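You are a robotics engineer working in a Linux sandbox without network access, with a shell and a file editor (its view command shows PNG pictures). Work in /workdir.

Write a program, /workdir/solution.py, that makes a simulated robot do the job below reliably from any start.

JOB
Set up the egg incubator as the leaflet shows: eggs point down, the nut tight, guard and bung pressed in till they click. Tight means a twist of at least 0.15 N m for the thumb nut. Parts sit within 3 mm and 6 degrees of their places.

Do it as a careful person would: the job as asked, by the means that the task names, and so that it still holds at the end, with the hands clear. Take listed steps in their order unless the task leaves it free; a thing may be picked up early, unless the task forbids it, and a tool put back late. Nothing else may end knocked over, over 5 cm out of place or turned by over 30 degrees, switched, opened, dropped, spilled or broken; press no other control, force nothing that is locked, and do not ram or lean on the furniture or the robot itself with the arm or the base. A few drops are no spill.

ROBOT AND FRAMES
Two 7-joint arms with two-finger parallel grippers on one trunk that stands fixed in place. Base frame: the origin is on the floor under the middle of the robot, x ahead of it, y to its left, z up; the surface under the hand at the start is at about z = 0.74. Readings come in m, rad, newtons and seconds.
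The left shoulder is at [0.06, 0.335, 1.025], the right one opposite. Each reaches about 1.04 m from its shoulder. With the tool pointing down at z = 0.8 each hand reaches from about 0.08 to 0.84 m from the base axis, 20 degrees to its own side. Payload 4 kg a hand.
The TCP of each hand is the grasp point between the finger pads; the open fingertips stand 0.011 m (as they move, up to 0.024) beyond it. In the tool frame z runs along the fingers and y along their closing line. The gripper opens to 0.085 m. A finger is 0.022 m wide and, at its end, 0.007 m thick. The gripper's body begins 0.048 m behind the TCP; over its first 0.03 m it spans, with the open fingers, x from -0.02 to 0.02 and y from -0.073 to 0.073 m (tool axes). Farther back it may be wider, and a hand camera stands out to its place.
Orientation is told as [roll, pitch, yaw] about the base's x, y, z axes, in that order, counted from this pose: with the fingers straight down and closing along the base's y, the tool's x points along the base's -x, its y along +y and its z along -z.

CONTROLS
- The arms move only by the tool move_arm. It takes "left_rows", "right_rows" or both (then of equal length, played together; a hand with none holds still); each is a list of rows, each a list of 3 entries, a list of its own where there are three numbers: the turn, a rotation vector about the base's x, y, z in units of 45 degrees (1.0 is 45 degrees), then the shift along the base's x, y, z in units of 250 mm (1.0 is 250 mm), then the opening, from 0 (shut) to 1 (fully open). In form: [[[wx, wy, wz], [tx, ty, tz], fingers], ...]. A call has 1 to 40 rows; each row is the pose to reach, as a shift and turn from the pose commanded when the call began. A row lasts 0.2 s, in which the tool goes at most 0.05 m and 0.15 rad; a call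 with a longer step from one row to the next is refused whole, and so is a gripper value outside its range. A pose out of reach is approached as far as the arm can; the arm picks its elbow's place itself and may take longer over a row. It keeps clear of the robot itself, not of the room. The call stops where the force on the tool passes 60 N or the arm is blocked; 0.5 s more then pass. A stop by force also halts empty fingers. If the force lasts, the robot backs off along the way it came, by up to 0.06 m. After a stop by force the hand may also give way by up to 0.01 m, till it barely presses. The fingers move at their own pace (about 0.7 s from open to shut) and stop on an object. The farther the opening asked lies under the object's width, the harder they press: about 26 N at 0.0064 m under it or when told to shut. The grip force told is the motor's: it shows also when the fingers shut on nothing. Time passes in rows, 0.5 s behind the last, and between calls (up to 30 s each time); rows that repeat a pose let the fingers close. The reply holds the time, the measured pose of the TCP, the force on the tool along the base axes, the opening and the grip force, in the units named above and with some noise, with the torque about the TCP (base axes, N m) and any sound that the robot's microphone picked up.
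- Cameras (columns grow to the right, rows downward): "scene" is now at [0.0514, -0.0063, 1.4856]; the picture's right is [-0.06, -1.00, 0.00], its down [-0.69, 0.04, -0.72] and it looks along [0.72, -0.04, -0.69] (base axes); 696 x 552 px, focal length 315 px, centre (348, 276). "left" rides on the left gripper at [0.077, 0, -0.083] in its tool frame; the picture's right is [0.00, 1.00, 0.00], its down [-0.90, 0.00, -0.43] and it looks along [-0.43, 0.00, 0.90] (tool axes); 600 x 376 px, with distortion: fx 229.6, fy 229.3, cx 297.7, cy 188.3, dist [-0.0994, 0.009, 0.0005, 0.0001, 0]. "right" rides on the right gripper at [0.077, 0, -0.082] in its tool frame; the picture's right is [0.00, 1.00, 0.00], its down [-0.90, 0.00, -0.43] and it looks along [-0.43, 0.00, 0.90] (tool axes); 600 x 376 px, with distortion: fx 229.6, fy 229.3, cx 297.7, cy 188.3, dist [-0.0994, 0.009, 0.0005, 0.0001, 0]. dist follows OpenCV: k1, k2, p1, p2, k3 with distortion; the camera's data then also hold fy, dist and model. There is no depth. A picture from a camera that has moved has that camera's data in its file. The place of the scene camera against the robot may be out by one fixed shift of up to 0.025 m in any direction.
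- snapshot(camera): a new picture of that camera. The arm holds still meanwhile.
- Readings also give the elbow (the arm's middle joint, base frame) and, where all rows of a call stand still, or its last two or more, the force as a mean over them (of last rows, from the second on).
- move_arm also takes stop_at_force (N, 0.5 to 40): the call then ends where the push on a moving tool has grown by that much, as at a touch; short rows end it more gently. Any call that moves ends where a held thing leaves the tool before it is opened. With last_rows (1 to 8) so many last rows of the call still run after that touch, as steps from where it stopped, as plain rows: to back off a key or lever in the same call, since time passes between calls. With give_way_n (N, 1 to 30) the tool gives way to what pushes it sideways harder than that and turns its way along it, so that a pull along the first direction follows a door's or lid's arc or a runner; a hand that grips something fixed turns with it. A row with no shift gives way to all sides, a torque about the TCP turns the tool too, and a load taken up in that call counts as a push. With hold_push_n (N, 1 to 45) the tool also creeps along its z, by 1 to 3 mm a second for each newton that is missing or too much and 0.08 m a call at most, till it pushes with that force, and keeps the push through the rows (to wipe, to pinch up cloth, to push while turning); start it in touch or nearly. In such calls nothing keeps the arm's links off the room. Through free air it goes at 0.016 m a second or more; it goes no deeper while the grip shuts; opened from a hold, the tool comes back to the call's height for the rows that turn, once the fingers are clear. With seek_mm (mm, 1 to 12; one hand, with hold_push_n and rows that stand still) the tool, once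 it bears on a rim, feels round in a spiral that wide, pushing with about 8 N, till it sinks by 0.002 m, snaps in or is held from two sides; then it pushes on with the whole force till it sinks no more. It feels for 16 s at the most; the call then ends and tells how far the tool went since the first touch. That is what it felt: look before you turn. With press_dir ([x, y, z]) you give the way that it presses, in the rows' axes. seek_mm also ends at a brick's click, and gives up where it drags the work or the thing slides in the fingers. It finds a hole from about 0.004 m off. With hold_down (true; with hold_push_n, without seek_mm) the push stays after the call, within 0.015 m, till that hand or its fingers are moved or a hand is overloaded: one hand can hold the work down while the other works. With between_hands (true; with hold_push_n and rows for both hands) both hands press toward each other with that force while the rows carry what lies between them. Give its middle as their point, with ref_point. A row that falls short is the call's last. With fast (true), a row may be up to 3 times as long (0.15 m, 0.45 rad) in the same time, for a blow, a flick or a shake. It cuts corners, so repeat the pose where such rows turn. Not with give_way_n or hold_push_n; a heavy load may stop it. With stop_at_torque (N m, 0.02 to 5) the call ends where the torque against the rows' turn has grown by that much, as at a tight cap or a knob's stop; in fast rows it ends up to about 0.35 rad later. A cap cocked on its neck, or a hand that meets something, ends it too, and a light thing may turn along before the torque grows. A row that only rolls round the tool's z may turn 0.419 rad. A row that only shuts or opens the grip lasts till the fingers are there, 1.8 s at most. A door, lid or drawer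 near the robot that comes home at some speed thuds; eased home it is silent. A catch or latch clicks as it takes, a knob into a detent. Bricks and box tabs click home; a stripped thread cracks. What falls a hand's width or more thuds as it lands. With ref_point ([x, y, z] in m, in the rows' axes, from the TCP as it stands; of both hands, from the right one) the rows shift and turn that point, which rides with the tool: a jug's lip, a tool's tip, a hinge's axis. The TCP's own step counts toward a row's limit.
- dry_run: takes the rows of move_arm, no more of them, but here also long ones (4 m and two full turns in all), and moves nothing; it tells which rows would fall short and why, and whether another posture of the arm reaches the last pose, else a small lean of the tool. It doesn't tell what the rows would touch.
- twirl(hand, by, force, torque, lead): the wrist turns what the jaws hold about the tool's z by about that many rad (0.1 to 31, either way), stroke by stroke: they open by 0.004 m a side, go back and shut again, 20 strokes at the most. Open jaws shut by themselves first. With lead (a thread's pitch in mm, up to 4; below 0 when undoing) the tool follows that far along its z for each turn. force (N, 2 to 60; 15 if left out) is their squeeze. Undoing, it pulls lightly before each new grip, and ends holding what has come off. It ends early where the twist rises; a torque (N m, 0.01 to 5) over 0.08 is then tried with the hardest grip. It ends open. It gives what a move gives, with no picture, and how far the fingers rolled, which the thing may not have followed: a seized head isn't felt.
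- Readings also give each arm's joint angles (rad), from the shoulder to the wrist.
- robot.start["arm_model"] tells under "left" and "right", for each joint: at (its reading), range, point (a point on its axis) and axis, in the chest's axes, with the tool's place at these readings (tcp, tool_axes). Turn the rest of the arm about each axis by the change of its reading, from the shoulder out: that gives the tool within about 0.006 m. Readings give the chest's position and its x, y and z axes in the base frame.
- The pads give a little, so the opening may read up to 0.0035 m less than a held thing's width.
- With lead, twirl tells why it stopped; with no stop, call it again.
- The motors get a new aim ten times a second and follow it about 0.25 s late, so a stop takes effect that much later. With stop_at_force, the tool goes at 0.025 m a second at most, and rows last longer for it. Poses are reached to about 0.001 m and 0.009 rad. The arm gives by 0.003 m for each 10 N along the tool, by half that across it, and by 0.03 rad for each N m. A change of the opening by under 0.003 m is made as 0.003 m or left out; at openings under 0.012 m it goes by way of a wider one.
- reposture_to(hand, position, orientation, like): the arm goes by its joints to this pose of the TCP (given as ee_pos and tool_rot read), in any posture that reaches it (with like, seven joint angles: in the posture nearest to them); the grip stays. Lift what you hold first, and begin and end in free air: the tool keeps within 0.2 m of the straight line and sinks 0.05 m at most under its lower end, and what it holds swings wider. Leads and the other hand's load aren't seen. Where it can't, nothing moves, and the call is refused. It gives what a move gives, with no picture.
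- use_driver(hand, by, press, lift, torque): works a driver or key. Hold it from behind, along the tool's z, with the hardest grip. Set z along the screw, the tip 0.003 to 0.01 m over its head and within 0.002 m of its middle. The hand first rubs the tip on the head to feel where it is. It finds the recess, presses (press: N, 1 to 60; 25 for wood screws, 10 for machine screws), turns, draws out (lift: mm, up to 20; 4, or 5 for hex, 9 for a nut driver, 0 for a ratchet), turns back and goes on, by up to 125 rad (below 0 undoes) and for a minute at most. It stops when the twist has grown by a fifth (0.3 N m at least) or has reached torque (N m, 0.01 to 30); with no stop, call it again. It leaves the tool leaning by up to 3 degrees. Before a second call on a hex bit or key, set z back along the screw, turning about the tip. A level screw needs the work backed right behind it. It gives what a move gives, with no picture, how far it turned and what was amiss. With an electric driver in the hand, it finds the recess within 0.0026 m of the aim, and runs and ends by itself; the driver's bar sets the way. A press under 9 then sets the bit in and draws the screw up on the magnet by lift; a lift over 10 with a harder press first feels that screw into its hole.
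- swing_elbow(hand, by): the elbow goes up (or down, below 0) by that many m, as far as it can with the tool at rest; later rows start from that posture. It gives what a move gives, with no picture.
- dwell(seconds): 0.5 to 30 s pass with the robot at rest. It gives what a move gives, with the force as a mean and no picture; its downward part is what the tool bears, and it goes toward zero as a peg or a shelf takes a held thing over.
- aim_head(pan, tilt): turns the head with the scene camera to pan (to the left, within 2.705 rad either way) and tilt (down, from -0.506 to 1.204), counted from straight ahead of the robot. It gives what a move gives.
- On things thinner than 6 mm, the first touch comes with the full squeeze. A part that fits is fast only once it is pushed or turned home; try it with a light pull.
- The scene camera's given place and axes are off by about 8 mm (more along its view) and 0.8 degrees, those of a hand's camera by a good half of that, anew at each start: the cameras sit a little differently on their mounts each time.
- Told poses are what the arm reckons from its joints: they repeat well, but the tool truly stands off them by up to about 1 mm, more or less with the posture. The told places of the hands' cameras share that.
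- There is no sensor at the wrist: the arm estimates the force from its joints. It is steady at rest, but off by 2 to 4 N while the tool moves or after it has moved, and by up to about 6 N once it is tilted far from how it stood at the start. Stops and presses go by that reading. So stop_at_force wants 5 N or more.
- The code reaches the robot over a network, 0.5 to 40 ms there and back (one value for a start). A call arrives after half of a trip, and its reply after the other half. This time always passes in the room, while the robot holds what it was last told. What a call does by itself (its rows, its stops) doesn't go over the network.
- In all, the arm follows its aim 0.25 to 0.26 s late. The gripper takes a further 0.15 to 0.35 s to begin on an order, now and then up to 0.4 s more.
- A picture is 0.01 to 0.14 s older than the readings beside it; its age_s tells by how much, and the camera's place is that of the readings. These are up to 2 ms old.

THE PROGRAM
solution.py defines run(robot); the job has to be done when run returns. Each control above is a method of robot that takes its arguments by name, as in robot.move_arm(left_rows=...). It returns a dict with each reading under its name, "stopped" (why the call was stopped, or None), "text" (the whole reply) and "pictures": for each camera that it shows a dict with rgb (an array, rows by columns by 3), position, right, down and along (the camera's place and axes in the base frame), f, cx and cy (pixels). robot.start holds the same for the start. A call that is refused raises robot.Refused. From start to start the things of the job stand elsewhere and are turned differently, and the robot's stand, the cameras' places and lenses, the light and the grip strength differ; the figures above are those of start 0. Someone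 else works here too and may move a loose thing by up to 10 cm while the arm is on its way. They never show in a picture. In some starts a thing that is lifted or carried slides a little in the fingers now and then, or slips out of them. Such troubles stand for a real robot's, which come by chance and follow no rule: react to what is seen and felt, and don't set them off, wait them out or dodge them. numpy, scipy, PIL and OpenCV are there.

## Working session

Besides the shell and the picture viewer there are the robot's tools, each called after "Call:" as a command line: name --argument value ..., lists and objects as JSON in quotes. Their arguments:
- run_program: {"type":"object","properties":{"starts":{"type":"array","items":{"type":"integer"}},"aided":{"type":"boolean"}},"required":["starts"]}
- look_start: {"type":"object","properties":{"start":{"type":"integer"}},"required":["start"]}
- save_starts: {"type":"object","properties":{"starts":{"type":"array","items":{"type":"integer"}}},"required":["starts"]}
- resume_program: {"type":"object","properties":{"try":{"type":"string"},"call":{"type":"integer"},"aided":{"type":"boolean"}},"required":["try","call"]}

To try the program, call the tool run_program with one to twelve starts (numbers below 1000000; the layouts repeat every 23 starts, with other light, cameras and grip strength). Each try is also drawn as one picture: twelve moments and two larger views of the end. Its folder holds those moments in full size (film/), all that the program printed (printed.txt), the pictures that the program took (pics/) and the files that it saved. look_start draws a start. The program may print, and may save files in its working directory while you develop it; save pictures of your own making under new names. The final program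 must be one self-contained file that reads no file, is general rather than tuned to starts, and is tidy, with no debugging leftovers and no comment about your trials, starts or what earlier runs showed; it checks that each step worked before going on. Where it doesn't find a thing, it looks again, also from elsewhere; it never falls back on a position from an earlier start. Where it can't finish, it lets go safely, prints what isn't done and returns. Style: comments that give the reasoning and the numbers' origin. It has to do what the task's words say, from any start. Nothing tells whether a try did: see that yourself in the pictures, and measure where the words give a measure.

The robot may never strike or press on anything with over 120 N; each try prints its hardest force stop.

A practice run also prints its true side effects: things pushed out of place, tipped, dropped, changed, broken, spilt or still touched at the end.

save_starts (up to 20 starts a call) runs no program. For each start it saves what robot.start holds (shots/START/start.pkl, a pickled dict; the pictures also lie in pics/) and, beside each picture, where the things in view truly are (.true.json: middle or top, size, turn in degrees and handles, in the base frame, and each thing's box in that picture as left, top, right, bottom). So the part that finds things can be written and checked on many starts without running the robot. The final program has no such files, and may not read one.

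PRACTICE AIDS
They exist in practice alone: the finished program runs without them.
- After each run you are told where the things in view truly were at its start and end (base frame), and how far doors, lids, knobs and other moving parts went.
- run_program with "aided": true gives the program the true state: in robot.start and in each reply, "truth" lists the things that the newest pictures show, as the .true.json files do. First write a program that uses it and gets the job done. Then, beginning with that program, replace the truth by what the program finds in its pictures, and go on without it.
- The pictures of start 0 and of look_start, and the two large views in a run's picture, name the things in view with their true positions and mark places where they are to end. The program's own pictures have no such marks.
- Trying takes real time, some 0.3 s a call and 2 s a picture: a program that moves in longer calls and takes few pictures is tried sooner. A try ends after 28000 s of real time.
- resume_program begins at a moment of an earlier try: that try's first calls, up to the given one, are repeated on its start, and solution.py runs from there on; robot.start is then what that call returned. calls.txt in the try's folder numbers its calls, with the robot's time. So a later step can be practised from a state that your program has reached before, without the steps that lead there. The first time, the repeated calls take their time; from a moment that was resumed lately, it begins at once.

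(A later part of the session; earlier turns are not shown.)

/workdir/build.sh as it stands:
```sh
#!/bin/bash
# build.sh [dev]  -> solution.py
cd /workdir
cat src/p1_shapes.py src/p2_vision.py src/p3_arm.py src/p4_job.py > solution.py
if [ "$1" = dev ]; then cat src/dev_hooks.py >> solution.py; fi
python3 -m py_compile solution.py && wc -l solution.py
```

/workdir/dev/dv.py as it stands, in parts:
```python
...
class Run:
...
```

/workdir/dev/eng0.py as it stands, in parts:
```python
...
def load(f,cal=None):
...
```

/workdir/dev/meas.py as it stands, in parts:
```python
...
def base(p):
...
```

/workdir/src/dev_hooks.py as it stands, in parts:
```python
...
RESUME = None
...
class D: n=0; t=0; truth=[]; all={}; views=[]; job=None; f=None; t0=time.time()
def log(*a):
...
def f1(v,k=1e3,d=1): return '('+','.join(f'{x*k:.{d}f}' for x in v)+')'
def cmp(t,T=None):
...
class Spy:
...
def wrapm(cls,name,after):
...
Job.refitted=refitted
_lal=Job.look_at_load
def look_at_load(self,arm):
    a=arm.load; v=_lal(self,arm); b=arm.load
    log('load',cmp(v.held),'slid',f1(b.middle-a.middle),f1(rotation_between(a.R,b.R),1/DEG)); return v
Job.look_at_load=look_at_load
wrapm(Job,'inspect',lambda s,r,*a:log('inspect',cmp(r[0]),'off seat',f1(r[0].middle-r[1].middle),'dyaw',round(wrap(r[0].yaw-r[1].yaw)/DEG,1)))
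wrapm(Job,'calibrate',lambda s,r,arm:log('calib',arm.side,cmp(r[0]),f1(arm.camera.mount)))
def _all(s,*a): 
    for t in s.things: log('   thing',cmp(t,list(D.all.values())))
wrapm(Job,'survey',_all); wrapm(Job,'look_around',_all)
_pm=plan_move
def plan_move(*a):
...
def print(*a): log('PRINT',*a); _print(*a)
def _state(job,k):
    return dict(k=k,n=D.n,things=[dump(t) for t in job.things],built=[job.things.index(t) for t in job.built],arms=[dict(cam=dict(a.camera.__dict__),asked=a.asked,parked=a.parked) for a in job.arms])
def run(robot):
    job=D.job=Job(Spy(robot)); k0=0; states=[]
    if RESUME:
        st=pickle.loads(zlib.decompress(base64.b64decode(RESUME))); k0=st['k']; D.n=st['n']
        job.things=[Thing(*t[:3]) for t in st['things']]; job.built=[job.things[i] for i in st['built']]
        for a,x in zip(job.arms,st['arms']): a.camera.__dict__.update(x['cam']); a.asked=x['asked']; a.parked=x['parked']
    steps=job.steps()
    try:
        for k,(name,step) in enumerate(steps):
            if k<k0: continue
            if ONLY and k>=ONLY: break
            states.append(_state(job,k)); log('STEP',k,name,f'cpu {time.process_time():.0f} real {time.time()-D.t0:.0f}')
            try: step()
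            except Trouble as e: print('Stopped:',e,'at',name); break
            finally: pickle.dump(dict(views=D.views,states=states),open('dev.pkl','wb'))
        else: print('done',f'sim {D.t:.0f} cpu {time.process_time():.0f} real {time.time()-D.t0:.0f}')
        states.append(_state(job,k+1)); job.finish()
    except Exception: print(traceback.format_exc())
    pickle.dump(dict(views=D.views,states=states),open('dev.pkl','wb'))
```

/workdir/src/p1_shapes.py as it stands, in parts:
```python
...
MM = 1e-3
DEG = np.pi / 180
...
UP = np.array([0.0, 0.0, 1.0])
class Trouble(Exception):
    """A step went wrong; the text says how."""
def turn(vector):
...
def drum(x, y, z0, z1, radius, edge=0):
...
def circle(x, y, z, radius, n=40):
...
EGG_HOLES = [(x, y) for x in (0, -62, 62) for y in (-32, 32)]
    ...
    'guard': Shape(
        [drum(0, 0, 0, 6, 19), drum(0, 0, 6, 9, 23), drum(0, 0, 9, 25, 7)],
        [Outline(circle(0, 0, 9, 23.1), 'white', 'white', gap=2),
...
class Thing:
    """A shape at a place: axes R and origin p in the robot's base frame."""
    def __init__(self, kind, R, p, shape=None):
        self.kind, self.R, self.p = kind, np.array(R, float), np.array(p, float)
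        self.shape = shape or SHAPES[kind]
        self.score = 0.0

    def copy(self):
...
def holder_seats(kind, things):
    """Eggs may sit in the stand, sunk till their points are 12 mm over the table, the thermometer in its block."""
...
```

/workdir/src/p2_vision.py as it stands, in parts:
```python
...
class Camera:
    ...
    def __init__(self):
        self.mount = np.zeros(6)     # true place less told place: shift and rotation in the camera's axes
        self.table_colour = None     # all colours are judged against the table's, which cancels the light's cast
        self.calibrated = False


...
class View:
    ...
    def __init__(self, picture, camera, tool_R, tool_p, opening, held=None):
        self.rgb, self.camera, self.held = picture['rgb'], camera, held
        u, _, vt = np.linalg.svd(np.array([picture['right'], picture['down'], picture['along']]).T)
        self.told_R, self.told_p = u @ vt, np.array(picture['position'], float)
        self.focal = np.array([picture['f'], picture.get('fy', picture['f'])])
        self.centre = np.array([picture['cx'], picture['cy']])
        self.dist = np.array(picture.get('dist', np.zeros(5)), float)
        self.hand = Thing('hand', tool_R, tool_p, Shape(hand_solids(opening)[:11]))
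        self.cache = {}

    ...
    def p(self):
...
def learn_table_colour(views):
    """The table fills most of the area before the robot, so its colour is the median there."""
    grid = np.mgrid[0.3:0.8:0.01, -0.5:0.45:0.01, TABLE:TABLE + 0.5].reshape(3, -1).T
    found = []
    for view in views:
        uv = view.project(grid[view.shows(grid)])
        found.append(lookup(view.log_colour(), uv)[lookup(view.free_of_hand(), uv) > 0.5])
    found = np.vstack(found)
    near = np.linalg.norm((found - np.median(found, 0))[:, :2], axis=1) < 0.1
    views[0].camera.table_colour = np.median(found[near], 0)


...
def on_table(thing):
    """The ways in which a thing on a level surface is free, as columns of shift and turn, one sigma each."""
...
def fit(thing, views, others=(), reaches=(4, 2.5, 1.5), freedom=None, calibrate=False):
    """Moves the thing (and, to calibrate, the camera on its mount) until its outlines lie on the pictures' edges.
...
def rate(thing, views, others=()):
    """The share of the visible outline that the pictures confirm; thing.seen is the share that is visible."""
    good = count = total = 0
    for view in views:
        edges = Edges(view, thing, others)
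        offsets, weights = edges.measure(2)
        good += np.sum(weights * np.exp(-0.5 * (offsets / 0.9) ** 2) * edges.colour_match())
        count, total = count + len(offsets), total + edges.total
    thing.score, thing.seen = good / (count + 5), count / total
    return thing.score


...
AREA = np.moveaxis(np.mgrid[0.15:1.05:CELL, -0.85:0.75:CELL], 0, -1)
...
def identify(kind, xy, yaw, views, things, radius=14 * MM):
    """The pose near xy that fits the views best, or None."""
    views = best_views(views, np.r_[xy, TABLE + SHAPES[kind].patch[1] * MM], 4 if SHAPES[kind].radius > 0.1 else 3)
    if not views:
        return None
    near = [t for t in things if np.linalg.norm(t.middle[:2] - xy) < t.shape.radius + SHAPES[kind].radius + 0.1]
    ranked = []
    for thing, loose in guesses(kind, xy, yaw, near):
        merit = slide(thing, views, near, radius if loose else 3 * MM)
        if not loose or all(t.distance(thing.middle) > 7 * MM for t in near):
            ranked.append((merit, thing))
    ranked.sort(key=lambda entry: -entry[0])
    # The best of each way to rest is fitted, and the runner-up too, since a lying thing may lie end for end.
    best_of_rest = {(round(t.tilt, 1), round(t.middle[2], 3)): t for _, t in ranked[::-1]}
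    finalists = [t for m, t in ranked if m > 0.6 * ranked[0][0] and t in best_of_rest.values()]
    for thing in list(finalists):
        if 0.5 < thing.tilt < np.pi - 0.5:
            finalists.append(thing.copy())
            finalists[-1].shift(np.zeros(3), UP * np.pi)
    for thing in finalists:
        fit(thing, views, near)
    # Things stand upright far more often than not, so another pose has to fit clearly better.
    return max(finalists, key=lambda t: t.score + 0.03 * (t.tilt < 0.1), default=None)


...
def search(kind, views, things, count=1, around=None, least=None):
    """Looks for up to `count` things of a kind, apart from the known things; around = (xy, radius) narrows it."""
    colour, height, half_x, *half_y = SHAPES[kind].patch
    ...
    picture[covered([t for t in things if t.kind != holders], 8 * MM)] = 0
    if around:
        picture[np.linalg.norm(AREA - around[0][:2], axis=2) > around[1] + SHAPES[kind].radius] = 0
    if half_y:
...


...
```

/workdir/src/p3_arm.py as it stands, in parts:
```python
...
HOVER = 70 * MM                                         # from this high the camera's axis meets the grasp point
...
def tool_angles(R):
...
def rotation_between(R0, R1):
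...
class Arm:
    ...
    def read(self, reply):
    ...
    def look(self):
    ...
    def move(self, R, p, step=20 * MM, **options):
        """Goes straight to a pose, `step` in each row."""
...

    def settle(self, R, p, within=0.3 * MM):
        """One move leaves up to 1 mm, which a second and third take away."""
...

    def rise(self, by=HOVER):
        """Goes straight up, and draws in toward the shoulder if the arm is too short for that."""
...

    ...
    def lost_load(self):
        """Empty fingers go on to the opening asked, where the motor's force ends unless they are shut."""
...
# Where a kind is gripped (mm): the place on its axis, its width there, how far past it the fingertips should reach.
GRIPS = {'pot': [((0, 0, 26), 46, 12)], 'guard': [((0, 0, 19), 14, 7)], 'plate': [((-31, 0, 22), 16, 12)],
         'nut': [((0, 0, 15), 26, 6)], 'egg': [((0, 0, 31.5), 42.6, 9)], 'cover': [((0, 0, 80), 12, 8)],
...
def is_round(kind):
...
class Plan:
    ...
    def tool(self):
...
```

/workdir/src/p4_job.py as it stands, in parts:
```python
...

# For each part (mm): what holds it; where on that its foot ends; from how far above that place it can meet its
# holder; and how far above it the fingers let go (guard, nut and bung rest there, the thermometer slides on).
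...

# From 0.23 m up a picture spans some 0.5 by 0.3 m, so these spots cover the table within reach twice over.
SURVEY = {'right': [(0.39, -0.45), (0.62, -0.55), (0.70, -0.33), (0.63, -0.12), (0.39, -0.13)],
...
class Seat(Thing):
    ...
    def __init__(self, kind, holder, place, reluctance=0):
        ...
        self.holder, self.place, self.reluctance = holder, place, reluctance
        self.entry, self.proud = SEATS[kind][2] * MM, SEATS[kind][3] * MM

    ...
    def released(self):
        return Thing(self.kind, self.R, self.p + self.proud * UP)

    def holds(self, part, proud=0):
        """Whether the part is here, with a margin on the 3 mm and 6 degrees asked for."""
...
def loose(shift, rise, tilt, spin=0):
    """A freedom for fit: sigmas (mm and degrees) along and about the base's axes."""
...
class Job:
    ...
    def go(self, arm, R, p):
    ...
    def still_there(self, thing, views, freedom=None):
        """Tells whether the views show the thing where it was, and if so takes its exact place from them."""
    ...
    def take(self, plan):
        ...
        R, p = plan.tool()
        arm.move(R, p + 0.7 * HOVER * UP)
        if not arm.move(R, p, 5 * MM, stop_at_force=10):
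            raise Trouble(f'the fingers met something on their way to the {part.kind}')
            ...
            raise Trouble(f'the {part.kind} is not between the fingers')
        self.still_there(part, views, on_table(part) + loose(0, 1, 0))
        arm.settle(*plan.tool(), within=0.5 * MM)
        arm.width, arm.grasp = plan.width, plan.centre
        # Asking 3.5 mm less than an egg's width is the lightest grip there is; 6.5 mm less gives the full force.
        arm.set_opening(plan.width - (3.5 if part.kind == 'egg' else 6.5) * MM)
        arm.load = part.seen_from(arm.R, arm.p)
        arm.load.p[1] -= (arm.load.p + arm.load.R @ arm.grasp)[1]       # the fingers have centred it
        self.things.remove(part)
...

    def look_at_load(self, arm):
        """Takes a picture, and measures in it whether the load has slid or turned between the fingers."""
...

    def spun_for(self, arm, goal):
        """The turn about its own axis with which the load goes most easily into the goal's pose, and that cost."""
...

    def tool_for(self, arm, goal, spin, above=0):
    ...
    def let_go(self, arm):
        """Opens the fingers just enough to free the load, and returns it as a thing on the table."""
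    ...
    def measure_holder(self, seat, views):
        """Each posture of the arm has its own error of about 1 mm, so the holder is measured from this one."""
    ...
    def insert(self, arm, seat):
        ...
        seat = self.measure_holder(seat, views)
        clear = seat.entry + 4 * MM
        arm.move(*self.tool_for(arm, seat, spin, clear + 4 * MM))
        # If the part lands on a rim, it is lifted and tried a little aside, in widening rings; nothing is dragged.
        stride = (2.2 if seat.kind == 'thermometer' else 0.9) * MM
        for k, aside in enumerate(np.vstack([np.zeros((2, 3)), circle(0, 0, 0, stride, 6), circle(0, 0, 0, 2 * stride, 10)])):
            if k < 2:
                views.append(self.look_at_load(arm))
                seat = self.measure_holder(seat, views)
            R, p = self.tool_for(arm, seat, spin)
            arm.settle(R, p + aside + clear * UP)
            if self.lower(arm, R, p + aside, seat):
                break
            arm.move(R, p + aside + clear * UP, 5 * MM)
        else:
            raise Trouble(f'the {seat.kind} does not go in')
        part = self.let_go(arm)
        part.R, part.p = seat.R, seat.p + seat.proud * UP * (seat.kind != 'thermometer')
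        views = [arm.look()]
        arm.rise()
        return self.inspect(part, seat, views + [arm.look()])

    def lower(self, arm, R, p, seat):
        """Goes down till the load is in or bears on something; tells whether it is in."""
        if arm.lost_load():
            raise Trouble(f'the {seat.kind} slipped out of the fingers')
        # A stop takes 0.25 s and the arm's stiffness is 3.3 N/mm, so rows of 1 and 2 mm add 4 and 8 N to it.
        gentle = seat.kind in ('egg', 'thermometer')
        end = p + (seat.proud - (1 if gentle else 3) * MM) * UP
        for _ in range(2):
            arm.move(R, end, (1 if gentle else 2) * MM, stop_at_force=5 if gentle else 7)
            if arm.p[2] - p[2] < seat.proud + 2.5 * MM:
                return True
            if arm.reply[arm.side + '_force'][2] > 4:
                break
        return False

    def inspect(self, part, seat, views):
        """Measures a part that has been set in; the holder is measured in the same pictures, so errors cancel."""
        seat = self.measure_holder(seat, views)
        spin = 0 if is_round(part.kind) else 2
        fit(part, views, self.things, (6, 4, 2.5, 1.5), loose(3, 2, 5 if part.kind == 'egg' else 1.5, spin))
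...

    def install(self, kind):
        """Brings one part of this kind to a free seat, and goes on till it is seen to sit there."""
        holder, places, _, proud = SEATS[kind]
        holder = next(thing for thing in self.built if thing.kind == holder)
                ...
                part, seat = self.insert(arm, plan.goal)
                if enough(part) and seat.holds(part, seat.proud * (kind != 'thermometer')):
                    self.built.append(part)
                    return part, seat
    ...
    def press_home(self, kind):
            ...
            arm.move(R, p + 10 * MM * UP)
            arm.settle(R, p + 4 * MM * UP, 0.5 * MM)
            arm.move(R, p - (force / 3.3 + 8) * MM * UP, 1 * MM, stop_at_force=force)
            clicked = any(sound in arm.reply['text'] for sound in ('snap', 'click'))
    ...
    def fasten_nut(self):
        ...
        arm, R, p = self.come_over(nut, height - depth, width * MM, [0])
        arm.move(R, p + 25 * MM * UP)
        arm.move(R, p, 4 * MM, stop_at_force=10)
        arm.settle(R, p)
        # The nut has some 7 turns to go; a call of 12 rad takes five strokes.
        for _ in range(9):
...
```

View /workdir/pics/m1.png

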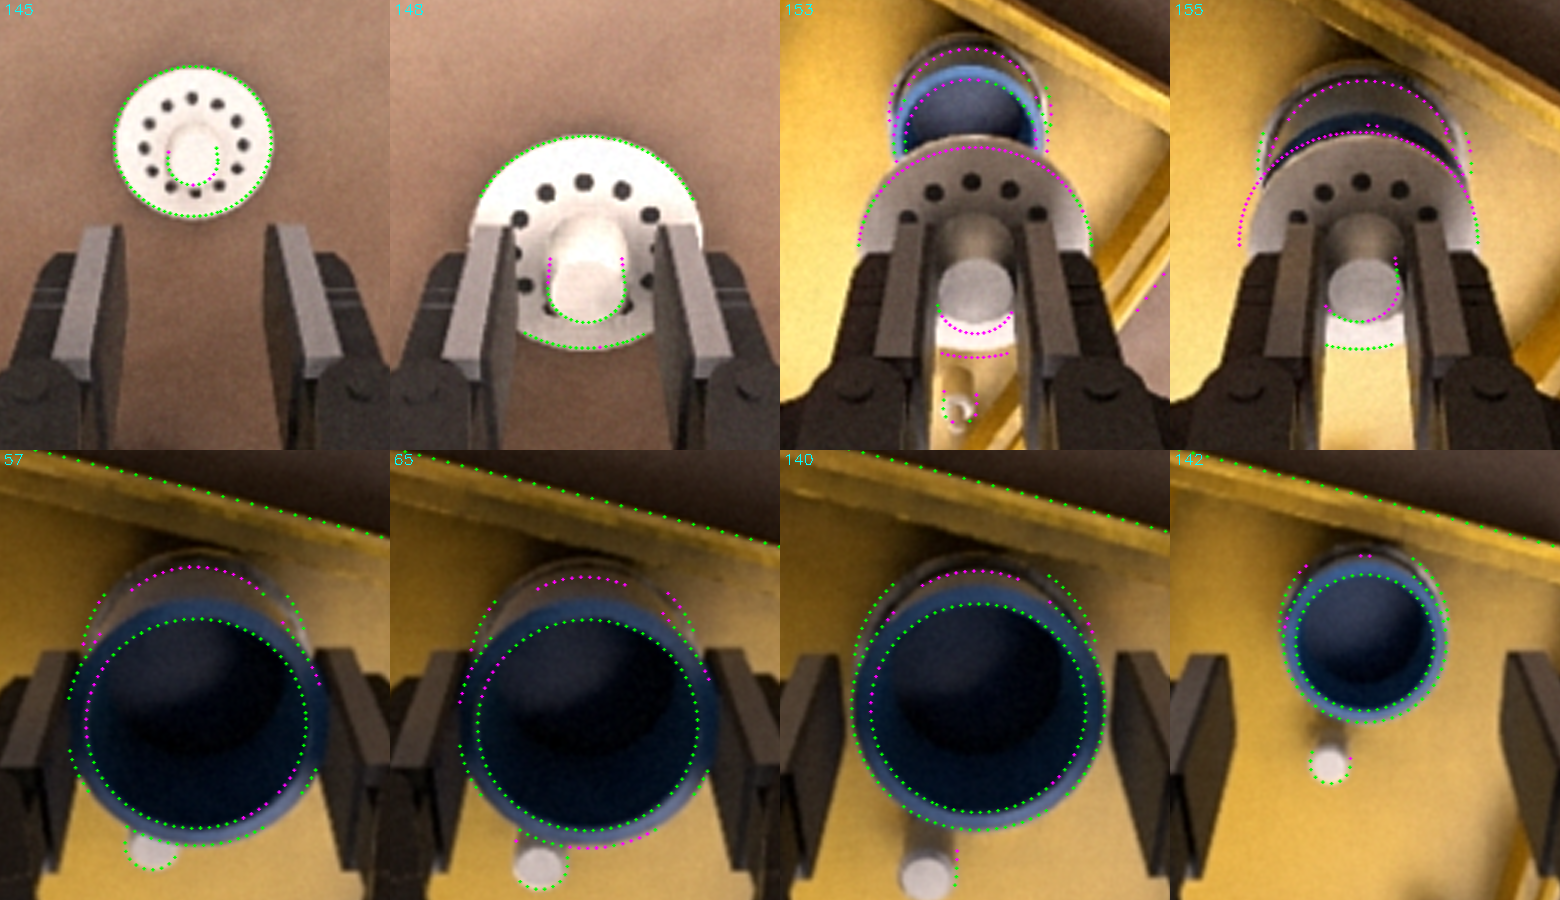

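```bash
cd /workdir && cat > /tmp/a.py <<'EOF'
exec(open('/workdir/dev/dv.py').read().split("if __name__")[0])
r=Run('009_start17')
for n in [n for n in sorted(r.meta) if n<170]:
    v=r(n); m=r.meta[n]
    Rc=v.tR.T@v.told_R; pc=v.tR.T@(v.told_p-v.tp)
    print(n,m['side'],f1(pc,d=2),f1(Rotation.from_matrix(Rc).as_euler('zxy'),1/DEG,2), json.load(open(r.file[n][:-3]+'json')).get('age_s'))
print(json.load(open(r.file[153][:-3]+'json')))
EOF
python3 /tmp/a.py | tail -28;  grep -E '^ *(14[4-9]|15[0-5]) ' runs/009_start17/log.txt | grep -E 'refit|load' | cut -c1-170
```

```text
15 right (76.15,0.96,-82.68) (89.90,0.02,-25.48) 0.021
17 right (77.59,0.43,-82.80) (90.02,-0.09,-25.44) 0.024
20 left (77.31,-0.29,-83.19) (89.98,-0.01,-25.50) 0.049
22 left (77.19,-0.34,-83.30) (90.04,0.13,-25.47) 0.051
24 left (77.36,-0.21,-83.23) (89.96,0.07,-25.51) 0.043
26 left (77.32,-0.26,-83.21) (90.07,-0.01,-25.49) 0.045
28 left (77.42,-0.29,-83.26) (90.00,0.03,-25.43) 0.021
30 left (77.62,-0.04,-83.50) (90.05,0.03,-25.45) 0.025
32 left (77.42,0.36,-83.35) (90.06,-0.05,-25.53) 0.028
34 left (77.62,0.28,-83.24) (90.03,-0.07,-25.49) 0.022
36 left (77.50,0.47,-83.03) (89.96,-0.09,-25.54) 0.032
38 left (77.66,0.14,-83.30) (90.02,-0.05,-25.45) 0.037
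40 left (77.75,-0.02,-83.30) (89.98,-0.05,-25.44) 0.033
43 left (77.08,0.22,-83.22) (89.90,0.00,-25.49) 0.031
46 left (77.12,0.23,-83.26) (89.98,-0.05,-25.58) 0.052
55 left (77.48,-0.00,-83.14) (90.07,-0.03,-25.45) 0.042
57 left (77.53,0.40,-83.36) (90.02,0.04,-25.47) 0.044
65 left (77.65,0.21,-83.18) (90.05,-0.09,-25.47) 0.023
140 left (77.50,0.00,-83.15) (90.05,-0.05,-25.49) 0.028
142 left (78.16,-0.14,-83.14) (90.05,-0.06,-25.51) 0.043
145 right (76.09,-0.38,-82.80) (89.93,0.02,-25.51) 0.048
148 right (76.00,-0.33,-82.81) (89.94,0.04,-25.50) 0.032
153 right (78.23,-0.27,-82.70) (90.00,0.02,-25.51) 0.029
155 right (77.59,0.47,-82.74) (89.99,-0.03,-25.42) 0.038
162 right (78.05,0.34,-82.55) (89.99,-0.06,-25.49) 0.048
164 right (77.53,0.12,-82.72) (90.00,-0.02,-25.49) 0.03
168 right (75.95,-0.58,-82.70) (89.99,0.07,-25.54) 0.048
{'position': [0.7301, -0.1233, 0.9909], 'right': [-0.6051, -0.7961, 0.0017], 'down': [-0.7538, 0.5736, 0.3205], 'along': [-0.2561, 0.1927, -0.9473], 'f': 229.6, 'cx': 297.7, 'cy': 188.3, 'fy': 229.3, 'dist': [-0.0994, 0.009, 0.0005, 0.0001, 0], 'model': 'radial', 'age_s': 0.029}
 145  205.3 refit [145] guard:0.91(336.2,19.0,740.0) t0.0 err(0.2,-1.0,0.5) T0 moved (0.8,0.0,0.0)
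 148  209.3 refit [148] guard:0.81(336.5,19.1,740.0) t0.0 err(0.5,-0.9,0.5) T0 moved (0.3,0.1,0.0)
 148  209.3 refit [145, 148] guard:0.91(336.1,19.1,740.9) t0.0 err(0.1,-0.9,1.4) T0 moved (-0.1,0.1,0.9)
 153  219.7 load guard:0.53(680.2,-85.4,863.6) t1.0 err(1.4,-0.6,2.1) T1 slid (3.2,-0.4,-1.2) (0.2,-0.4,-0.0)
 153  219.7 refit [153] pot:0.79(678.9,-83.2,761.9) t0.9 err(1.2,-0.3,-0.1) T0 moved (1.3,0.1,0.0)
 155  221.3 load guard:0.47(679.1,-82.9,805.6) t0.8 err(1.3,-1.0,2.1) T1 slid (-0.4,0.7,0.0) (-0.1,0.4,0.0)
 155  221.3 refit [153, 155] pot:0.57(678.9,-83.2,761.9) t0.9 err(1.2,-0.3,-0.1) T0 moved (0.0,-0.0,0.0)
```

```bash
cd /workdir && cat > /tmp/a.py <<'EOF'
exec(open('/workdir/dev/dv.py').read().split("if __name__")[0])
for run in('009_start17','009_start2','009_start0'):
  r=Run(run)
  for side in('right','left'):
    V=[r(n) for n in sorted(r.meta) if r.meta[n]['side']==side]
    A=np.vstack([np.c_[v.tR,np.eye(3)[:,:2]] for v in V]); b=np.concatenate([v.told_p-v.tp for v in V])
    x=np.linalg.lstsq(A,b,rcond=None)[0]; res=(b-A@x).reshape(-1,3)
    print(run,side,len(V),'c0',f1(x[:3],d=2),'world',f1(x[3:],d=2),'rms',f1(res.std(0),d=2))
    if run=='009_start17' and side=='right':
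        for v,e in list(zip(V,res))[:22]: print('   ',v.n,f1(v.tp,d=0),f1(tool_angles(v.tR),1/DEG),f1(e+np.r_[x[3:],0],d=2))
EOF
python3 /tmp/a.py
```

```text
009_start17 right 93 c0 (76.86,-0.02,-82.69) world (0.72,-0.70) rms (0.18,0.17,0.16)
    3 (389,-450,970) (0.1,0.0,-54.1) (0.76,-0.89,-0.09)
    5 (620,-549,970) (-0.0,0.2,-56.0) (0.53,-0.72,-0.30)
    7 (700,-331,971) (-0.1,-0.1,-34.7) (0.42,-0.89,-0.14)
    9 (629,-120,970) (0.0,-0.2,-13.9) (0.93,-0.56,0.42)
    11 (392,-129,970) (-0.0,0.3,-3.4) (0.32,-0.86,-0.15)
    13 (639,8,870) (0.0,-0.2,-9.3) (0.50,-0.82,0.04)
    15 (639,9,870) (0.1,-0.3,-99.4) (0.85,-0.86,-0.01)
    17 (639,8,870) (-0.1,0.0,170.8) (0.65,-0.56,0.11)
    145 (338,18,848) (0.0,7.4,-30.0) (0.49,-0.70,0.01)
    148 (338,18,778) (0.0,7.4,-30.0) (0.59,-0.70,0.01)
    153 (676,-83,900) (0.1,6.8,142.8) (1.23,-0.62,0.17)
    155 (676,-80,842) (0.2,6.6,143.3) (0.28,-0.82,0.14)
    162 (676,-80,831) (0.3,6.7,142.8) (0.74,-1.01,0.00)
    164 (676,-80,901) (0.3,6.7,142.8) (0.44,-0.51,0.10)
    168 (336,20,940) (-0.1,0.2,-18.1) (0.69,-0.82,0.00)
    170 (337,19,941) (0.0,-0.1,-128.0) (1.10,-0.71,-0.04)
    172 (680,-84,901) (0.5,-1.0,127.8) (0.87,-0.51,0.23)
    175 (680,-83,832) (0.5,-1.0,128.3) (0.72,-0.65,0.03)
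    180 (680,-83,901) (-0.4,0.4,-81.6) (0.80,-0.84,-0.32)
    182 (679,-84,844) (-0.6,4.3,-82.1) (0.69,-0.70,-0.11)
    189 (680,-84,833) (-0.6,4.5,-81.7) (0.71,-0.58,0.01)
    191 (680,-84,900) (-0.6,4.5,-81.7) (0.81,-0.68,-0.29)
009_start17 left 22 c0 (77.31,0.04,-83.27) world (0.18,-0.30) rms (0.18,0.10,0.10)
009_start2 right 100 c0 (76.86,-0.03,-82.69) world (-0.02,-1.09) rms (0.15,0.16,0.15)
009_start2 left 11 c0 (76.92,0.04,-83.45) world (-0.06,-0.25) rms (0.19,0.17,0.11)
009_start0 right 10 c0 (76.53,0.05,-82.03) world (1.00,-0.16) rms (0.17,0.17,0.17)
009_start0 left 91 c0 (76.85,0.01,-83.40) world (0.19,-0.13) rms (0.19,0.16,0.17)
```

```bash
cd /workdir && cat > /tmp/a.py <<'EOF'
exec(open('/workdir/dev/dv.py').read().split("if __name__")[0])
for run,side in(('009_start17','right'),('009_start2','right'),('009_start0','left')):
    r=Run(run)
    V=[r(n) for n in sorted(r.meta) if r.meta[n]['side']==side]
    A=np.vstack([np.c_[v.tR,np.eye(3)[:,:2]] for v in V]); b=np.concatenate([v.told_p-v.tp for v in V])
    x=np.linalg.lstsq(A,b,rcond=None)[0]
    Rc=Rotation.from_matrix([v.tR.T@v.told_R for v in V]).mean().as_matrix()
    things=V[-1].things; base=things[0]
    V=[v for v in V if v.n>60][:40]
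    out=[]
    for mode in(0,1):
        if mode:
            for v in V: v.told_R=v.tR@Rc; v.told_p=v.tp+v.tR@x[:3]+np.r_[x[3:],0]
        P=[]
        for v in V:
            t=base.copy(); fit(t,[v],things[1:],(4,2.5,1.5,1.5),loose(3,0,0,1)); P.append(np.r_[t.p[:2],t.score,v.tp,tool_angles(v.tR)[2]])
        P=np.array(P); 
        # compare among views of the same pose
        d=[P[i,:2]-P[j,:2] for i in range(len(P)) for j in range(i) if np.linalg.norm(P[i,3:6]-P[j,3:6])<.004 and abs(P[i,6]-P[j,6])<.03 and min(P[i,2],P[j,2])>.6]
        print(run,mode,len(d),f1(np.sqrt(np.mean(np.square(d),0)/2),d=2))
EOF
python3 /tmp/a.py
```

```text
009_start17 0 17 (0.19,0.19)
009_start17 1 17 (0.15,0.32)
009_start2 0 45 (0.34,0.18)
009_start2 1 45 (0.32,0.09)
009_start0 0 86 (0.11,0.15)
009_start0 1 86 (0.16,0.13)
```

```bash
cd /workdir && python3 - <<'EOF'
def sub(f,*pairs):
    s=open(f).read()
    for a,b in zip(pairs[::2],pairs[1::2]):
        assert s.count(a)==1,(f,a,s.count(a)); s=s.replace(a,b)
    open(f,'w').write(s)
def between(f,a,b,new):
    s=open(f).read(); i=s.index(a); j=s.index(b,i); open(f,'w').write(s[:i]+new+s[j:])
open('dev/ed.py','w').write('''def sub(f,*pairs):
    f='/workdir/src/'+f; s=open(f).read()
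    for a,b in zip(pairs[::2],pairs[1::2]):
        assert s.count(a)==1,(f,a,s.count(a)); s=s.replace(a,b)
    open(f,'w').write(s)
def between(f,a,b,new):
    f='/workdir/src/'+f; s=open(f).read(); i=s.index(a); j=s.index(b,i); open(f,'w').write(s[:i]+new+s[j:])
P1,P2,P3,P4,DH='p1_shapes.py','p2_vision.py','p3_arm.py','p4_job.py','dev_hooks.py'
''')
exec(open('dev/ed.py').read())
sub(P2,'''        self.mount = np.zeros(6)     # true place less told place: shift and rotation in the camera's axes
''','''        self.told = None             # its axes and place in the tool's frame, as its first picture tells them
        self.mount = np.zeros(6)     # true place less told place: shift and rotation in the camera's axes
''','''        u, _, vt = np.linalg.svd(np.array([picture['right'], picture['down'], picture['along']]).T)
        self.told_R, self.told_p = u @ vt, np.array(picture['position'], float)
''','''        if camera.told is None:
            u, _, vt = np.linalg.svd(np.array([picture['right'], picture['down'], picture['along']]).T)
            camera.told = tool_R.T @ u @ vt, tool_R.T @ (picture['position'] - tool_p)
        # The told places of camera and tool differ by up to 1 mm. Only the tool's is used, so that both agree.
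        self.told_R, self.told_p = tool_R @ camera.told[0], tool_p + tool_R @ camera.told[1]
''','''    thing.score, thing.seen = good / (count + 5), count / total
''','''    thing.score, thing.seen, thing.evidence = good / (count + 5), count / total, good - 0.35 * count
''','''    # Things stand upright far more often than not, so another pose has to fit clearly better.
    return max(finalists, key=lambda t: t.score + 0.03 * (t.tilt < 0.1), default=None)''','''    # Things stand upright far more often than not, so another pose has to fit clearly better.
    return max(finalists, key=lambda t: t.evidence * (1.08 if t.tilt < 0.1 else 1), default=None)''',
'''    found = []
    for merit, xy, yaw in seeds:
        if merit < max(0.08, 0.3 * seeds[0][0]) or sum(t.score > 0.65 for t in found) >= count:
            break
''','''    seeds = [(xy, yaw) for merit, xy, yaw in seeds if merit > max(0.08, 0.3 * seeds[0][0])]
    if kind == 'thermometer':
        # In its block it shows its dial, and little steel.
        seeds = [(seat.p[:2], 0) for seat in holder_seats(kind, things)] + seeds
    found = []
    for xy, yaw in seeds:
        if sum(t.score > 0.65 for t in found) >= count:
            break
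''','''    if around:
''','''    picture[np.hypot(AREA[..., 0], np.abs(AREA[..., 1]) - 0.335) > 1.0] = 0
    if around:
''')
sub(P1,"drum(0, 0, 9, 25, 7)]","drum(0, 0, 9, 25, 8)]","        self.score = 0.0\n","        self.score = self.seen = self.evidence = 0.0      # how pictures bear it out: see rate\n")
sub(P3,"'guard': [((0, 0, 19), 14, 7)]","'guard': [((0, 0, 19), 16, 7)]")
between(P3,"    def settle(self","    def rise(",'''    def descend(self, R, p, heights):
        """Comes down over p by stages. Each takes out the error of the last, and the joints keep their sense,
        whereas going back and forth would leave up to 1 mm of play each time."""
        for height in heights:
            self.move(R, p + height * UP)

''')
between(P4,"# For each part (mm)","# From 0.23",'''# For each part (mm): what holds it; where on that its foot ends; and three heights above that place: where it
# can first meet its holder, below which it is surely caught, and where it rests till it is pressed or turned home.
SEATS = {'pot': ('base', [(-100, 0, 22)], (8, 5.5, 0)),
         'guard': ('pot', [(0, 0, 30)], (6, 4.2, 2)),
         'plate': ('base', [(30, 0, 42)], (22, 6, 0)),
         'nut': ('base', [(61, 0, 48)], (16, 12, 7)),
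         'egg': ('plate', [(x, y, -9) for x, y in EGG_HOLES], (10, 3, 0)),
         'cover': ('base', [(0, 0, 44)], (7, 4, 0)),
         'bung': ('cover', [(-100, 0, 62)], (6, 4.2, 2)),
         'thermometer': ('cover', [(95, 0, 35)], (33, 20, 0))}

''')
sub(P4,"self.entry, self.proud = SEATS[kind][2] * MM, SEATS[kind][3] * MM","self.entry, self.caught, self.proud = np.array(SEATS[kind][2]) * MM",
'''        return Thing(self.kind, self.R, self.p + self.proud * UP)
''','''        """Where the fingers let go. Leaning ones would touch the cover before the thermometer's head does,
        so its stem slides the last 8 mm by itself."""
        return Thing(self.kind, self.R, self.p + (8 * MM if self.kind == 'thermometer' else self.proud) * UP)
''','''        self.still_there(part, views, on_table(part) + loose(0, 1, 0))
        arm.settle(*plan.tool(), within=0.5 * MM)
        arm.width, arm.grasp = plan.width, plan.centre
''','''        self.still_there(part, views, on_table(part) + loose(0, 1, 0))
        arm.width, arm.grasp = plan.width, plan.centre
        arm.illusion = self.apparent_slip(arm, part, views[1])
        R, p = plan.tool()
        if np.linalg.norm(p - arm.p) > 1.2 * MM:
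            arm.move(R, p)
''',"        arm.move(R, p + 0.7 * HOVER * UP)\n","        arm.descend(R, p, [0.8 * HOVER, 0.65 * HOVER])\n")
between(P4,"    def look_at_load(","    def spun_for(",'''    def apparent_slip(self, arm, thing, view):
        """The shift and turn (tool axes) by which a thing between the fingers fits one picture best."""
        # The pads leave it free in their own plane, and the plate can also roll on its post.
        spin = (3 if thing.kind == 'plate' else 0.5) * DEG
        turns = np.c_[arm.R[:, 0] * 0.5 * DEG, arm.R[:, 1] * 4 * DEG, thing.R[:, 2] * spin]
        lever = thing.middle - (thing.p + thing.R @ arm.grasp)
        freedom = np.block([[arm.R * [3 * MM, 0.3 * MM, 3 * MM], np.cross(turns.T, lever).T], [np.zeros((3, 3)), turns]])
        others, held, trials = [t for t in self.things if t is not thing], view.held, []
        view.held = None
        for slid in (0, 5 * MM, 10 * MM):
            trials.append(thing.copy())
            trials[-1].shift(-slid * UP)
            if fit(trials[-1], [view], others, (6, 4, 2.5, 1.5), freedom) > 0.75:
                break
        view.held = held
        best = max(trials, key=lambda t: t.score - 0.05 * trials.index(t))
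        return np.array([best.middle - thing.middle, rotation_between(thing.R, best.R)]) @ arm.R

    def look_at_load(self, arm):
        """Takes a picture, and measures in it whether the load has slid or turned between the fingers.

        One picture tells depth and tilt badly, but it errs alike each time: its error at the grasp is taken off.
        """
        if arm.lost_load():
            raise Trouble(f'the {arm.load.kind} slipped out of the fingers')
        view = arm.look()
        shift, rotation = arm.slip = self.apparent_slip(arm, view.held, view) - arm.illusion
        if np.linalg.norm(shift) > 1.8 * MM or np.linalg.norm(rotation) > (3 if is_round(arm.load.kind) else 0.7) * DEG:
            arm.load.shift(shift, rotation)
            view.held = arm.held
        return view

''')
between(P4,"        clear = seat.entry + 4 * MM","    def install(",'''        # If the part lands on a rim, it is lifted and tried a little aside, in widening rings; nothing is dragged.
        stride = (2.2 if seat.kind == 'thermometer' else 0.9) * MM
        for k, aside in enumerate(np.vstack([np.zeros((2, 3)), circle(0, 0, 0, stride, 6), circle(0, 0, 0, 2 * stride, 10)])):
            arm.move(*self.tool_for(arm, seat, spin, seat.entry + 14 * MM))
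            if k < 2:
                views.append(self.look_at_load(arm))
                seat = self.measure_holder(seat, views)
            R, p = self.tool_for(arm, seat, spin)
            arm.descend(R, p + aside, seat.entry + np.array([10, 6.5, 3]) * MM)
            if self.lower(arm, R, p + aside, seat):
                break
        else:
            raise Trouble(f'the {seat.kind} does not go in')
        part = self.let_go(arm)
        part.R, part.p = seat.R, seat.p + seat.proud * UP
        views = [arm.look()]
        arm.rise()
        return self.inspect(part, seat, views + [arm.look()])

    def lower(self, arm, R, p, seat):
        """Goes down till the load is in or bears on something; tells whether it is in."""
        if arm.lost_load():
            raise Trouble(f'the {seat.kind} slipped out of the fingers')
        # A stop takes 0.25 s and the arm's stiffness is 3.3 N/mm, so rows of 1 and 2 mm add 4 and 8 N to it.
        gentle = seat.kind in ('egg', 'thermometer')
        end = p + seat.released().p - seat.p - (1 if gentle else 3) * MM * UP
        arm.move(R, end, (1 if gentle else 2) * MM, stop_at_force=5 if gentle else 7)
        return arm.p[2] - p[2] < seat.caught

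    def inspect(self, part, seat, views):
        """Measures a part that has been set in; the holder is measured in the same pictures, so errors cancel."""
        if part.kind != 'guard':        # which hides the pot
            seat = self.measure_holder(seat, views)
        spin = 0 if is_round(part.kind) else 2
        fit(part, views, self.things, (6, 4, 2.5, 1.5), loose(3, 2, 5 if part.kind == 'egg' else 1, spin))
        return part, seat

''')
sub(P4,"holder, places, _, proud = SEATS[kind]","holder, places, _ = SEATS[kind]",
'''seat.holds(part, seat.proud * (kind != 'thermometer')):
''','''seat.holds(part, seat.proud):
                    part.R = seat.R if is_round(kind) else turn(UP * part.yaw)
''',"        arm.settle(R, p + 4 * MM * UP, 0.5 * MM)\n","        arm.move(R, p + 4 * MM * UP)\n",
"        arm.move(R, p + 25 * MM * UP)\n        arm.move(R, p, 4 * MM, stop_at_force=10)\n        arm.settle(R, p)\n","        arm.descend(R, p, [30 * MM, 20 * MM])\n        arm.move(R, p, 4 * MM, stop_at_force=10)\n")
between(DH,"_lal=Job.look_at_load","wrapm(Job,'inspect'",'''_lal=Job.look_at_load
def look_at_load(self,arm):
    a=arm.held; a0=arm.load.p.copy(); v=_lal(self,arm); rate(a,[v],[]) if 0 else None
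    log('load',cmp(a),'slip',f1(arm.slip[0]),f1(arm.slip[1],1/DEG),'illus',f1(arm.illusion[0]),f1(arm.illusion[1],1/DEG),'' if np.allclose(a0,arm.load.p) else 'APPLIED '+cmp(v.held)); return v
Job.look_at_load=look_at_load
_low=Job.lower
def lower(self,arm,R,p,seat):
    e=arm.p-p; er=rotation_between(R,arm.R); r=_low(self,arm,R,p,seat)
    log('lower',seat.kind,r,'before',f1(e),f1(er,1/DEG),'after',f1(arm.p-p),'F',f1(arm.reply[arm.side+'_force'],1),'stop' if arm.stopped else ''); return r
Job.lower=lower
''')
sub(DH,"asked=a.asked,parked=a.parked)","asked=a.asked,parked=a.parked)")
s=open('src/dev_hooks.py').read()
s=s.replace("    job=D.job=Job(Spy(robot)); k0=0; states=[]\n","    spy=Spy(robot)\n    if RESUME:\n        spy.start={**pickle.loads(zlib.decompress(base64.b64decode(RESUME)))['start'],**robot.start}\n    D.start={k:v for k,v in spy.start.items() if k not in('pictures','truth','text')}\n    job=D.job=Job(spy); k0=0; states=[]\n")
s=s.replace("return dict(k=k,n=D.n,","return dict(k=k,n=D.n,start={**D.start,**{k:v for a in job.arms for k,v in a.reply.items() if k.startswith(a.side)}},")
open('src/dev_hooks.py','w').write(s)
EOF
./build.sh dev
```

```text
1677 solution.py
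```

Call:
run_program --starts '[0,2,8,17]' --aided true

```text
start 0: the program ran to its end; ended at 298 s after 190 calls; force stops 0; side effects: none; picture: runs/010_start0/film.png
truly, at the start (base frame, m): incubator base middle [0.599, 0.043, 0.772], turned -93.0 degrees; water pot middle [0.422, -0.021, 0.758], turned 25.0 degrees; egg plate middle [0.542, -0.242, 0.757], turned -89.0 degrees; hatching egg middle [0.701, -0.398, 0.768], turned -89.0 degrees; hatching egg middle [0.821, -0.303, 0.768], turned 86.0 degrees; hatching egg middle [0.801, -0.389, 0.768], turned 161.0 degrees; hatching egg middle [0.74, -0.462, 0.768], turned -101.0 degrees; hatching egg middle [0.438, -0.183, 0.768], turned -172.0 degrees; hatching egg middle [0.571, -0.445, 0.768], turned 156.0 degrees; incubator cover middle [0.698, 0.398, 0.784], turned 168.0 degrees; thermometer middle [0.517, -0.535, 0.755], turned -11.0 degrees; pot guard middle [0.448, -0.101, 0.752], turned 0.0 degrees; thumb nut middle [0.74, -0.105, 0.751], turned -82.0 degrees; filler bung middle [0.666, 0.259, 0.75], turned -178.0 degrees; egg stand middle [0.71, -0.275, 0.755], turned -90.0 degrees; thermometer block middle [0.64, -0.425, 0.755], turned -90.0 degrees
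truly, at the end (base frame, m): incubator base middle [0.599, 0.043, 0.772], turned -93.0 degrees; water pot middle [0.604, 0.143, 0.78], turned 53.0 degrees; egg plate middle [0.599, 0.013, 0.799], turned -93.0 degrees; hatching egg middle [0.701, -0.398, 0.768], turned -89.0 degrees; hatching egg middle [0.821, -0.303, 0.768], turned 86.0 degrees; hatching egg middle [0.801, -0.389, 0.768], turned 161.0 degrees; hatching egg middle [0.74, -0.462, 0.768], turned -101.0 degrees; hatching egg middle [0.438, -0.183, 0.768], turned -172.0 degrees; hatching egg middle [0.571, -0.445, 0.768], turned 156.0 degrees; incubator cover middle [0.698, 0.398, 0.784], turned 168.0 degrees; thermometer middle [0.517, -0.535, 0.755], turned -11.0 degrees; pot guard middle [0.604, 0.143, 0.804], turned 27.0 degrees; thumb nut middle [0.74, -0.105, 0.751], turned -82.0 degrees; filler bung middle [0.666, 0.259, 0.75], turned -178.0 degrees; thermometer block middle [0.64, -0.425, 0.755], turned -90.0 degrees
Trying again: the nut is not between the fingers.
Trying again: the nut is not between the fingers.
Trying again: the nut is not where it was.
Trying again: the nut is not where it was.
Trying again: the nut is not where it was.
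Trying again: the nut is not between the fingers.
Trying again: the nut is not where it was.
Trying again: the nut is not where it was.
Trying again: the nut is not between the fingers.
Trying again: the nut is not where it was.
Stopped: the nut is not where it was at the thumb nut

start 2: the program ran to its end; ended at 147 s after 98 calls; force stops 0; side effects: none; picture: runs/010_start2/film.png
truly, at the start (base frame, m): incubator base middle [0.499, -0.158, 0.772], turned -171.0 degrees; water pot middle [0.509, 0.068, 0.758], turned -112.0 degrees; egg plate middle [0.523, -0.35, 0.757], turned 177.0 degrees; hatching egg middle [0.72, -0.26, 0.768], turned -16.0 degrees; hatching egg middle [0.729, -0.575, 0.768], turned -152.0 degrees; hatching egg middle [0.747, -0.496, 0.768], turned -148.0 degrees; hatching egg middle [0.761, -0.149, 0.768], turned -37.0 degrees; hatching egg middle [0.681, -0.378, 0.78], turned -90.0 degrees; hatching egg middle [0.563, -0.538, 0.768], turned 126.0 degrees; incubator cover middle [0.787, 0.241, 0.784], turned -173.0 degrees; thermometer middle [0.844, -0.388, 0.755], turned 95.0 degrees; pot guard middle [0.693, 0.0, 0.752], turned -1.0 degrees; thumb nut middle [0.549, 0.138, 0.751], turned 21.0 degrees; filler bung middle [0.728, 0.062, 0.75], turned 171.0 degrees; egg stand middle [0.713, -0.378, 0.755], turned -90.0 degrees; thermometer block middle [0.64, -0.525, 0.755], turned -90.0 degrees
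truly, at the end (base frame, m): incubator base middle [0.499, -0.158, 0.772], turned -171.0 degrees; water pot middle [0.598, -0.141, 0.78], turned -58.0 degrees; egg plate middle [0.549, -0.344, 0.757], turned 175.0 degrees; hatching egg middle [0.72, -0.26, 0.768], turned -16.0 degrees; hatching egg middle [0.729, -0.575, 0.768], turned -152.0 degrees; hatching egg middle [0.761, -0.149, 0.768], turned -37.0 degrees; hatching egg middle [0.681, -0.378, 0.78], turned -90.0 degrees; hatching egg middle [0.563, -0.538, 0.768], turned 126.0 degrees; incubator cover middle [0.787, 0.241, 0.784], turned -173.0 degrees; thermometer middle [0.844, -0.388, 0.755], turned 95.0 degrees; pot guard middle [0.598, -0.141, 0.804], turned -52.0 degrees; thumb nut middle [0.549, 0.138, 0.751], turned 21.0 degrees; filler bung middle [0.728, 0.062, 0.75], turned 171.0 degrees; egg stand middle [0.713, -0.378, 0.755], turned -90.0 degrees; thermometer block middle [0.64, -0.525, 0.755], turned -90.0 degrees
Trying again: the plate slipped out of the fingers.
Traceback (most recent call last):
  File "solution.py", line 1454, in install
    part, seat = self.insert(arm, plan.goal)
                 ~~~~~~~~~~~^^^^^^^^^^^^^^^^
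  File "solution.py", line 1394, in insert
    self.go(arm, *self.tool_for(arm, seat, spin, HOVER))
    ~~~~~~~^^^^^^^^^^^^^^^^^^^^^^^^^^^^^^^^^^^^^^^^^^^^^
  File "solution.py", line 1178, in go
    raise Trouble(f'the {arm.load.kind} slipped out of the fingers')
<run_path>.Trouble: the plate slipped out of the fingers

During handling of the above exception, another exception occurred:

Traceback (most recent call last):
  File "solution.py", line 1671, in run
    try: step()
         ~~~~^^
  File "solution.py", line 1557, in <lambda>
    ('the egg plate', lambda: self.install('plate')),
                              ~~~~~~~~~~~~^^^^^^^^^
  File "solution.py", line 1466, in install
    self.recover(arm, plan.thing)
    ~~~~~~~~~~~~^^^^^^^^^^^^^^^^^
  File "solution.py", line 1476, in recover
    self.look_around(point)
    ~~~~~~~~~~~~~~~~^^^^^^^
  File "solution.py", line 1621, in new
    r=old(self,*a,**k); after(self,r,*a,**k); return r
  File "solution.py", line 1263, in look_around
    and not self.still_there(thing, best_views(views, thing.middle)):
            ~~~~~~~~~~~~~~~~^^^^^^^^^^^^^^^^^^^^^^^^^^^^^^^^^^^^^^^^
  File "solution.py", line 1248, in still_there
    trial = self.refitted(thing, views, freedom)
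  File "solution.py", line 1630, in refitted
    r=_ref(self,thing,views,freedom)
  File "solution.py", line 1243, in refitted
    fit(trial, views, [t for t in self.things if t is not thing], (6, 4, 2.5, 1.5), freedom)
    ~~~^^^^^^^^^^^^^^^^^^^^^^^^^^^^^^^^^^^^^^^^^^^^^^^^^^^^^^^^^^^^^^^^^^^^^^^^^^^^^^^^^^^^^
  File "solution.py", line 538, in fit
    camera = views[0].camera
             ~~~~~^^^
IndexError: list index out of range

start 8: the program ran to its end; ended at 156 s after 100 calls; force stops 0; side effects: none; picture: runs/010_start8/film.png
truly, at the start (base frame, m): incubator base middle [0.478, -0.119, 0.772], turned -178.0 degrees; water pot middle [0.705, -0.029, 0.758], turned 35.0 degrees; egg plate middle [0.397, -0.396, 0.757], turned 132.0 degrees; hatching egg middle [0.711, -0.638, 0.76], turned 152.0 degrees; hatching egg middle [0.718, -0.133, 0.768], turned -50.0 degrees; hatching egg middle [0.645, -0.645, 0.768], turned 152.0 degrees; hatching egg middle [0.765, -0.568, 0.759], turned -147.0 degrees; hatching egg middle [0.676, -0.261, 0.768], turned 64.0 degrees; hatching egg middle [0.826, -0.48, 0.768], turned -70.0 degrees; incubator cover middle [0.655, 0.259, 0.784], turned -35.0 degrees; thermometer middle [0.601, -0.283, 0.755], turned 35.0 degrees; pot guard middle [0.742, 0.043, 0.752], turned 90.0 degrees; thumb nut middle [0.575, 0.029, 0.751], turned -116.0 degrees; filler bung middle [0.783, -0.267, 0.75], turned 39.0 degrees; egg stand middle [0.71, -0.425, 0.755], turned -90.0 degrees; thermometer block middle [0.64, -0.575, 0.755], turned -90.0 degrees
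truly, at the end (base frame, m): incubator base middle [0.478, -0.119, 0.772], turned -178.0 degrees; water pot middle [0.578, -0.115, 0.78], turned 6.0 degrees; egg plate middle [0.397, -0.396, 0.757], turned 132.0 degrees; hatching egg middle [0.711, -0.638, 0.76], turned 152.0 degrees; hatching egg middle [0.718, -0.133, 0.768], turned -50.0 degrees; hatching egg middle [0.645, -0.645, 0.768], turned 152.0 degrees; hatching egg middle [0.765, -0.568, 0.759], turned -147.0 degrees; hatching egg middle [0.676, -0.261, 0.768], turned 64.0 degrees; hatching egg middle [0.826, -0.48, 0.768], turned -70.0 degrees; incubator cover middle [0.655, 0.259, 0.784], turned -35.0 degrees; thermometer middle [0.601, -0.283, 0.755], turned 35.0 degrees; pot guard middle [0.578, -0.115, 0.806], turned 48.0 degrees; thumb nut middle [0.575, 0.029, 0.751], turned -116.0 degrees; filler bung middle [0.783, -0.267, 0.75], turned 39.0 degrees; thermometer block middle [0.64, -0.575, 0.755], turned -90.0 degrees
Stopped: the left arm refused to move (42 is not a number from 0.5 to 40) at the guard

start 17: the program ran to its end; ended at 200 s after 132 calls; force stops 0; side effects: none; picture: runs/010_start17/film.png
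truly, at the start (base frame, m): incubator base middle [0.639, 0.009, 0.772], turned 113.0 degrees; water pot middle [0.507, 0.26, 0.758], turned -18.0 degrees; egg plate middle [0.447, -0.276, 0.757], turned -71.0 degrees; hatching egg middle [0.742, -0.398, 0.768], turned -14.0 degrees; hatching egg middle [0.799, -0.314, 0.768], turned -78.0 degrees; hatching egg middle [0.628, -0.507, 0.768], turned -119.0 degrees; hatching egg middle [0.441, -0.061, 0.768], turned 148.0 degrees; hatching egg middle [0.543, -0.441, 0.768], turned -30.0 degrees; hatching egg middle [0.735, -0.465, 0.768], turned 86.0 degrees; incubator cover middle [0.57, 0.443, 0.784], turned -21.0 degrees; thermometer middle [0.6, -0.364, 0.769], turned -98.0 degrees; pot guard middle [0.336, 0.02, 0.752], turned -148.0 degrees; thumb nut middle [0.637, 0.209, 0.751], turned 68.0 degrees; filler bung middle [0.807, 0.236, 0.75], turned 98.0 degrees; thermometer block middle [0.599, -0.365, 0.755], turned -98.0 degrees; egg stand middle [0.71, -0.275, 0.755], turned -90.0 degrees
truly, at the end (base frame, m): incubator base middle [0.545, 0.024, 0.772], turned 115.0 degrees; water pot middle [0.587, -0.066, 0.78], turned 21.0 degrees; egg plate middle [0.447, -0.276, 0.757], turned -71.0 degrees; hatching egg middle [0.742, -0.398, 0.768], turned -14.0 degrees; hatching egg middle [0.799, -0.314, 0.768], turned -78.0 degrees; hatching egg middle [0.628, -0.507, 0.768], turned -119.0 degrees; hatching egg middle [0.441, -0.061, 0.768], turned 148.0 degrees; hatching egg middle [0.543, -0.441, 0.768], turned -30.0 degrees; hatching egg middle [0.735, -0.465, 0.768], turned 86.0 degrees; incubator cover middle [0.57, 0.443, 0.784], turned -21.0 degrees; thermometer middle [0.6, -0.364, 0.769],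 turned -98.0 degrees; pot guard middle [0.587, -0.066, 0.806], turned -94.0 degrees; thumb nut middle [0.637, 0.209, 0.751], turned 68.0 degrees; filler bung middle [0.807, 0.236, 0.75], turned 98.0 degrees; thermometer block middle [0.599, -0.365, 0.755], turned -98.0 degrees
Stopped: the left arm refused to move (42 is not a number from 0.5 to 40) at the guard
```

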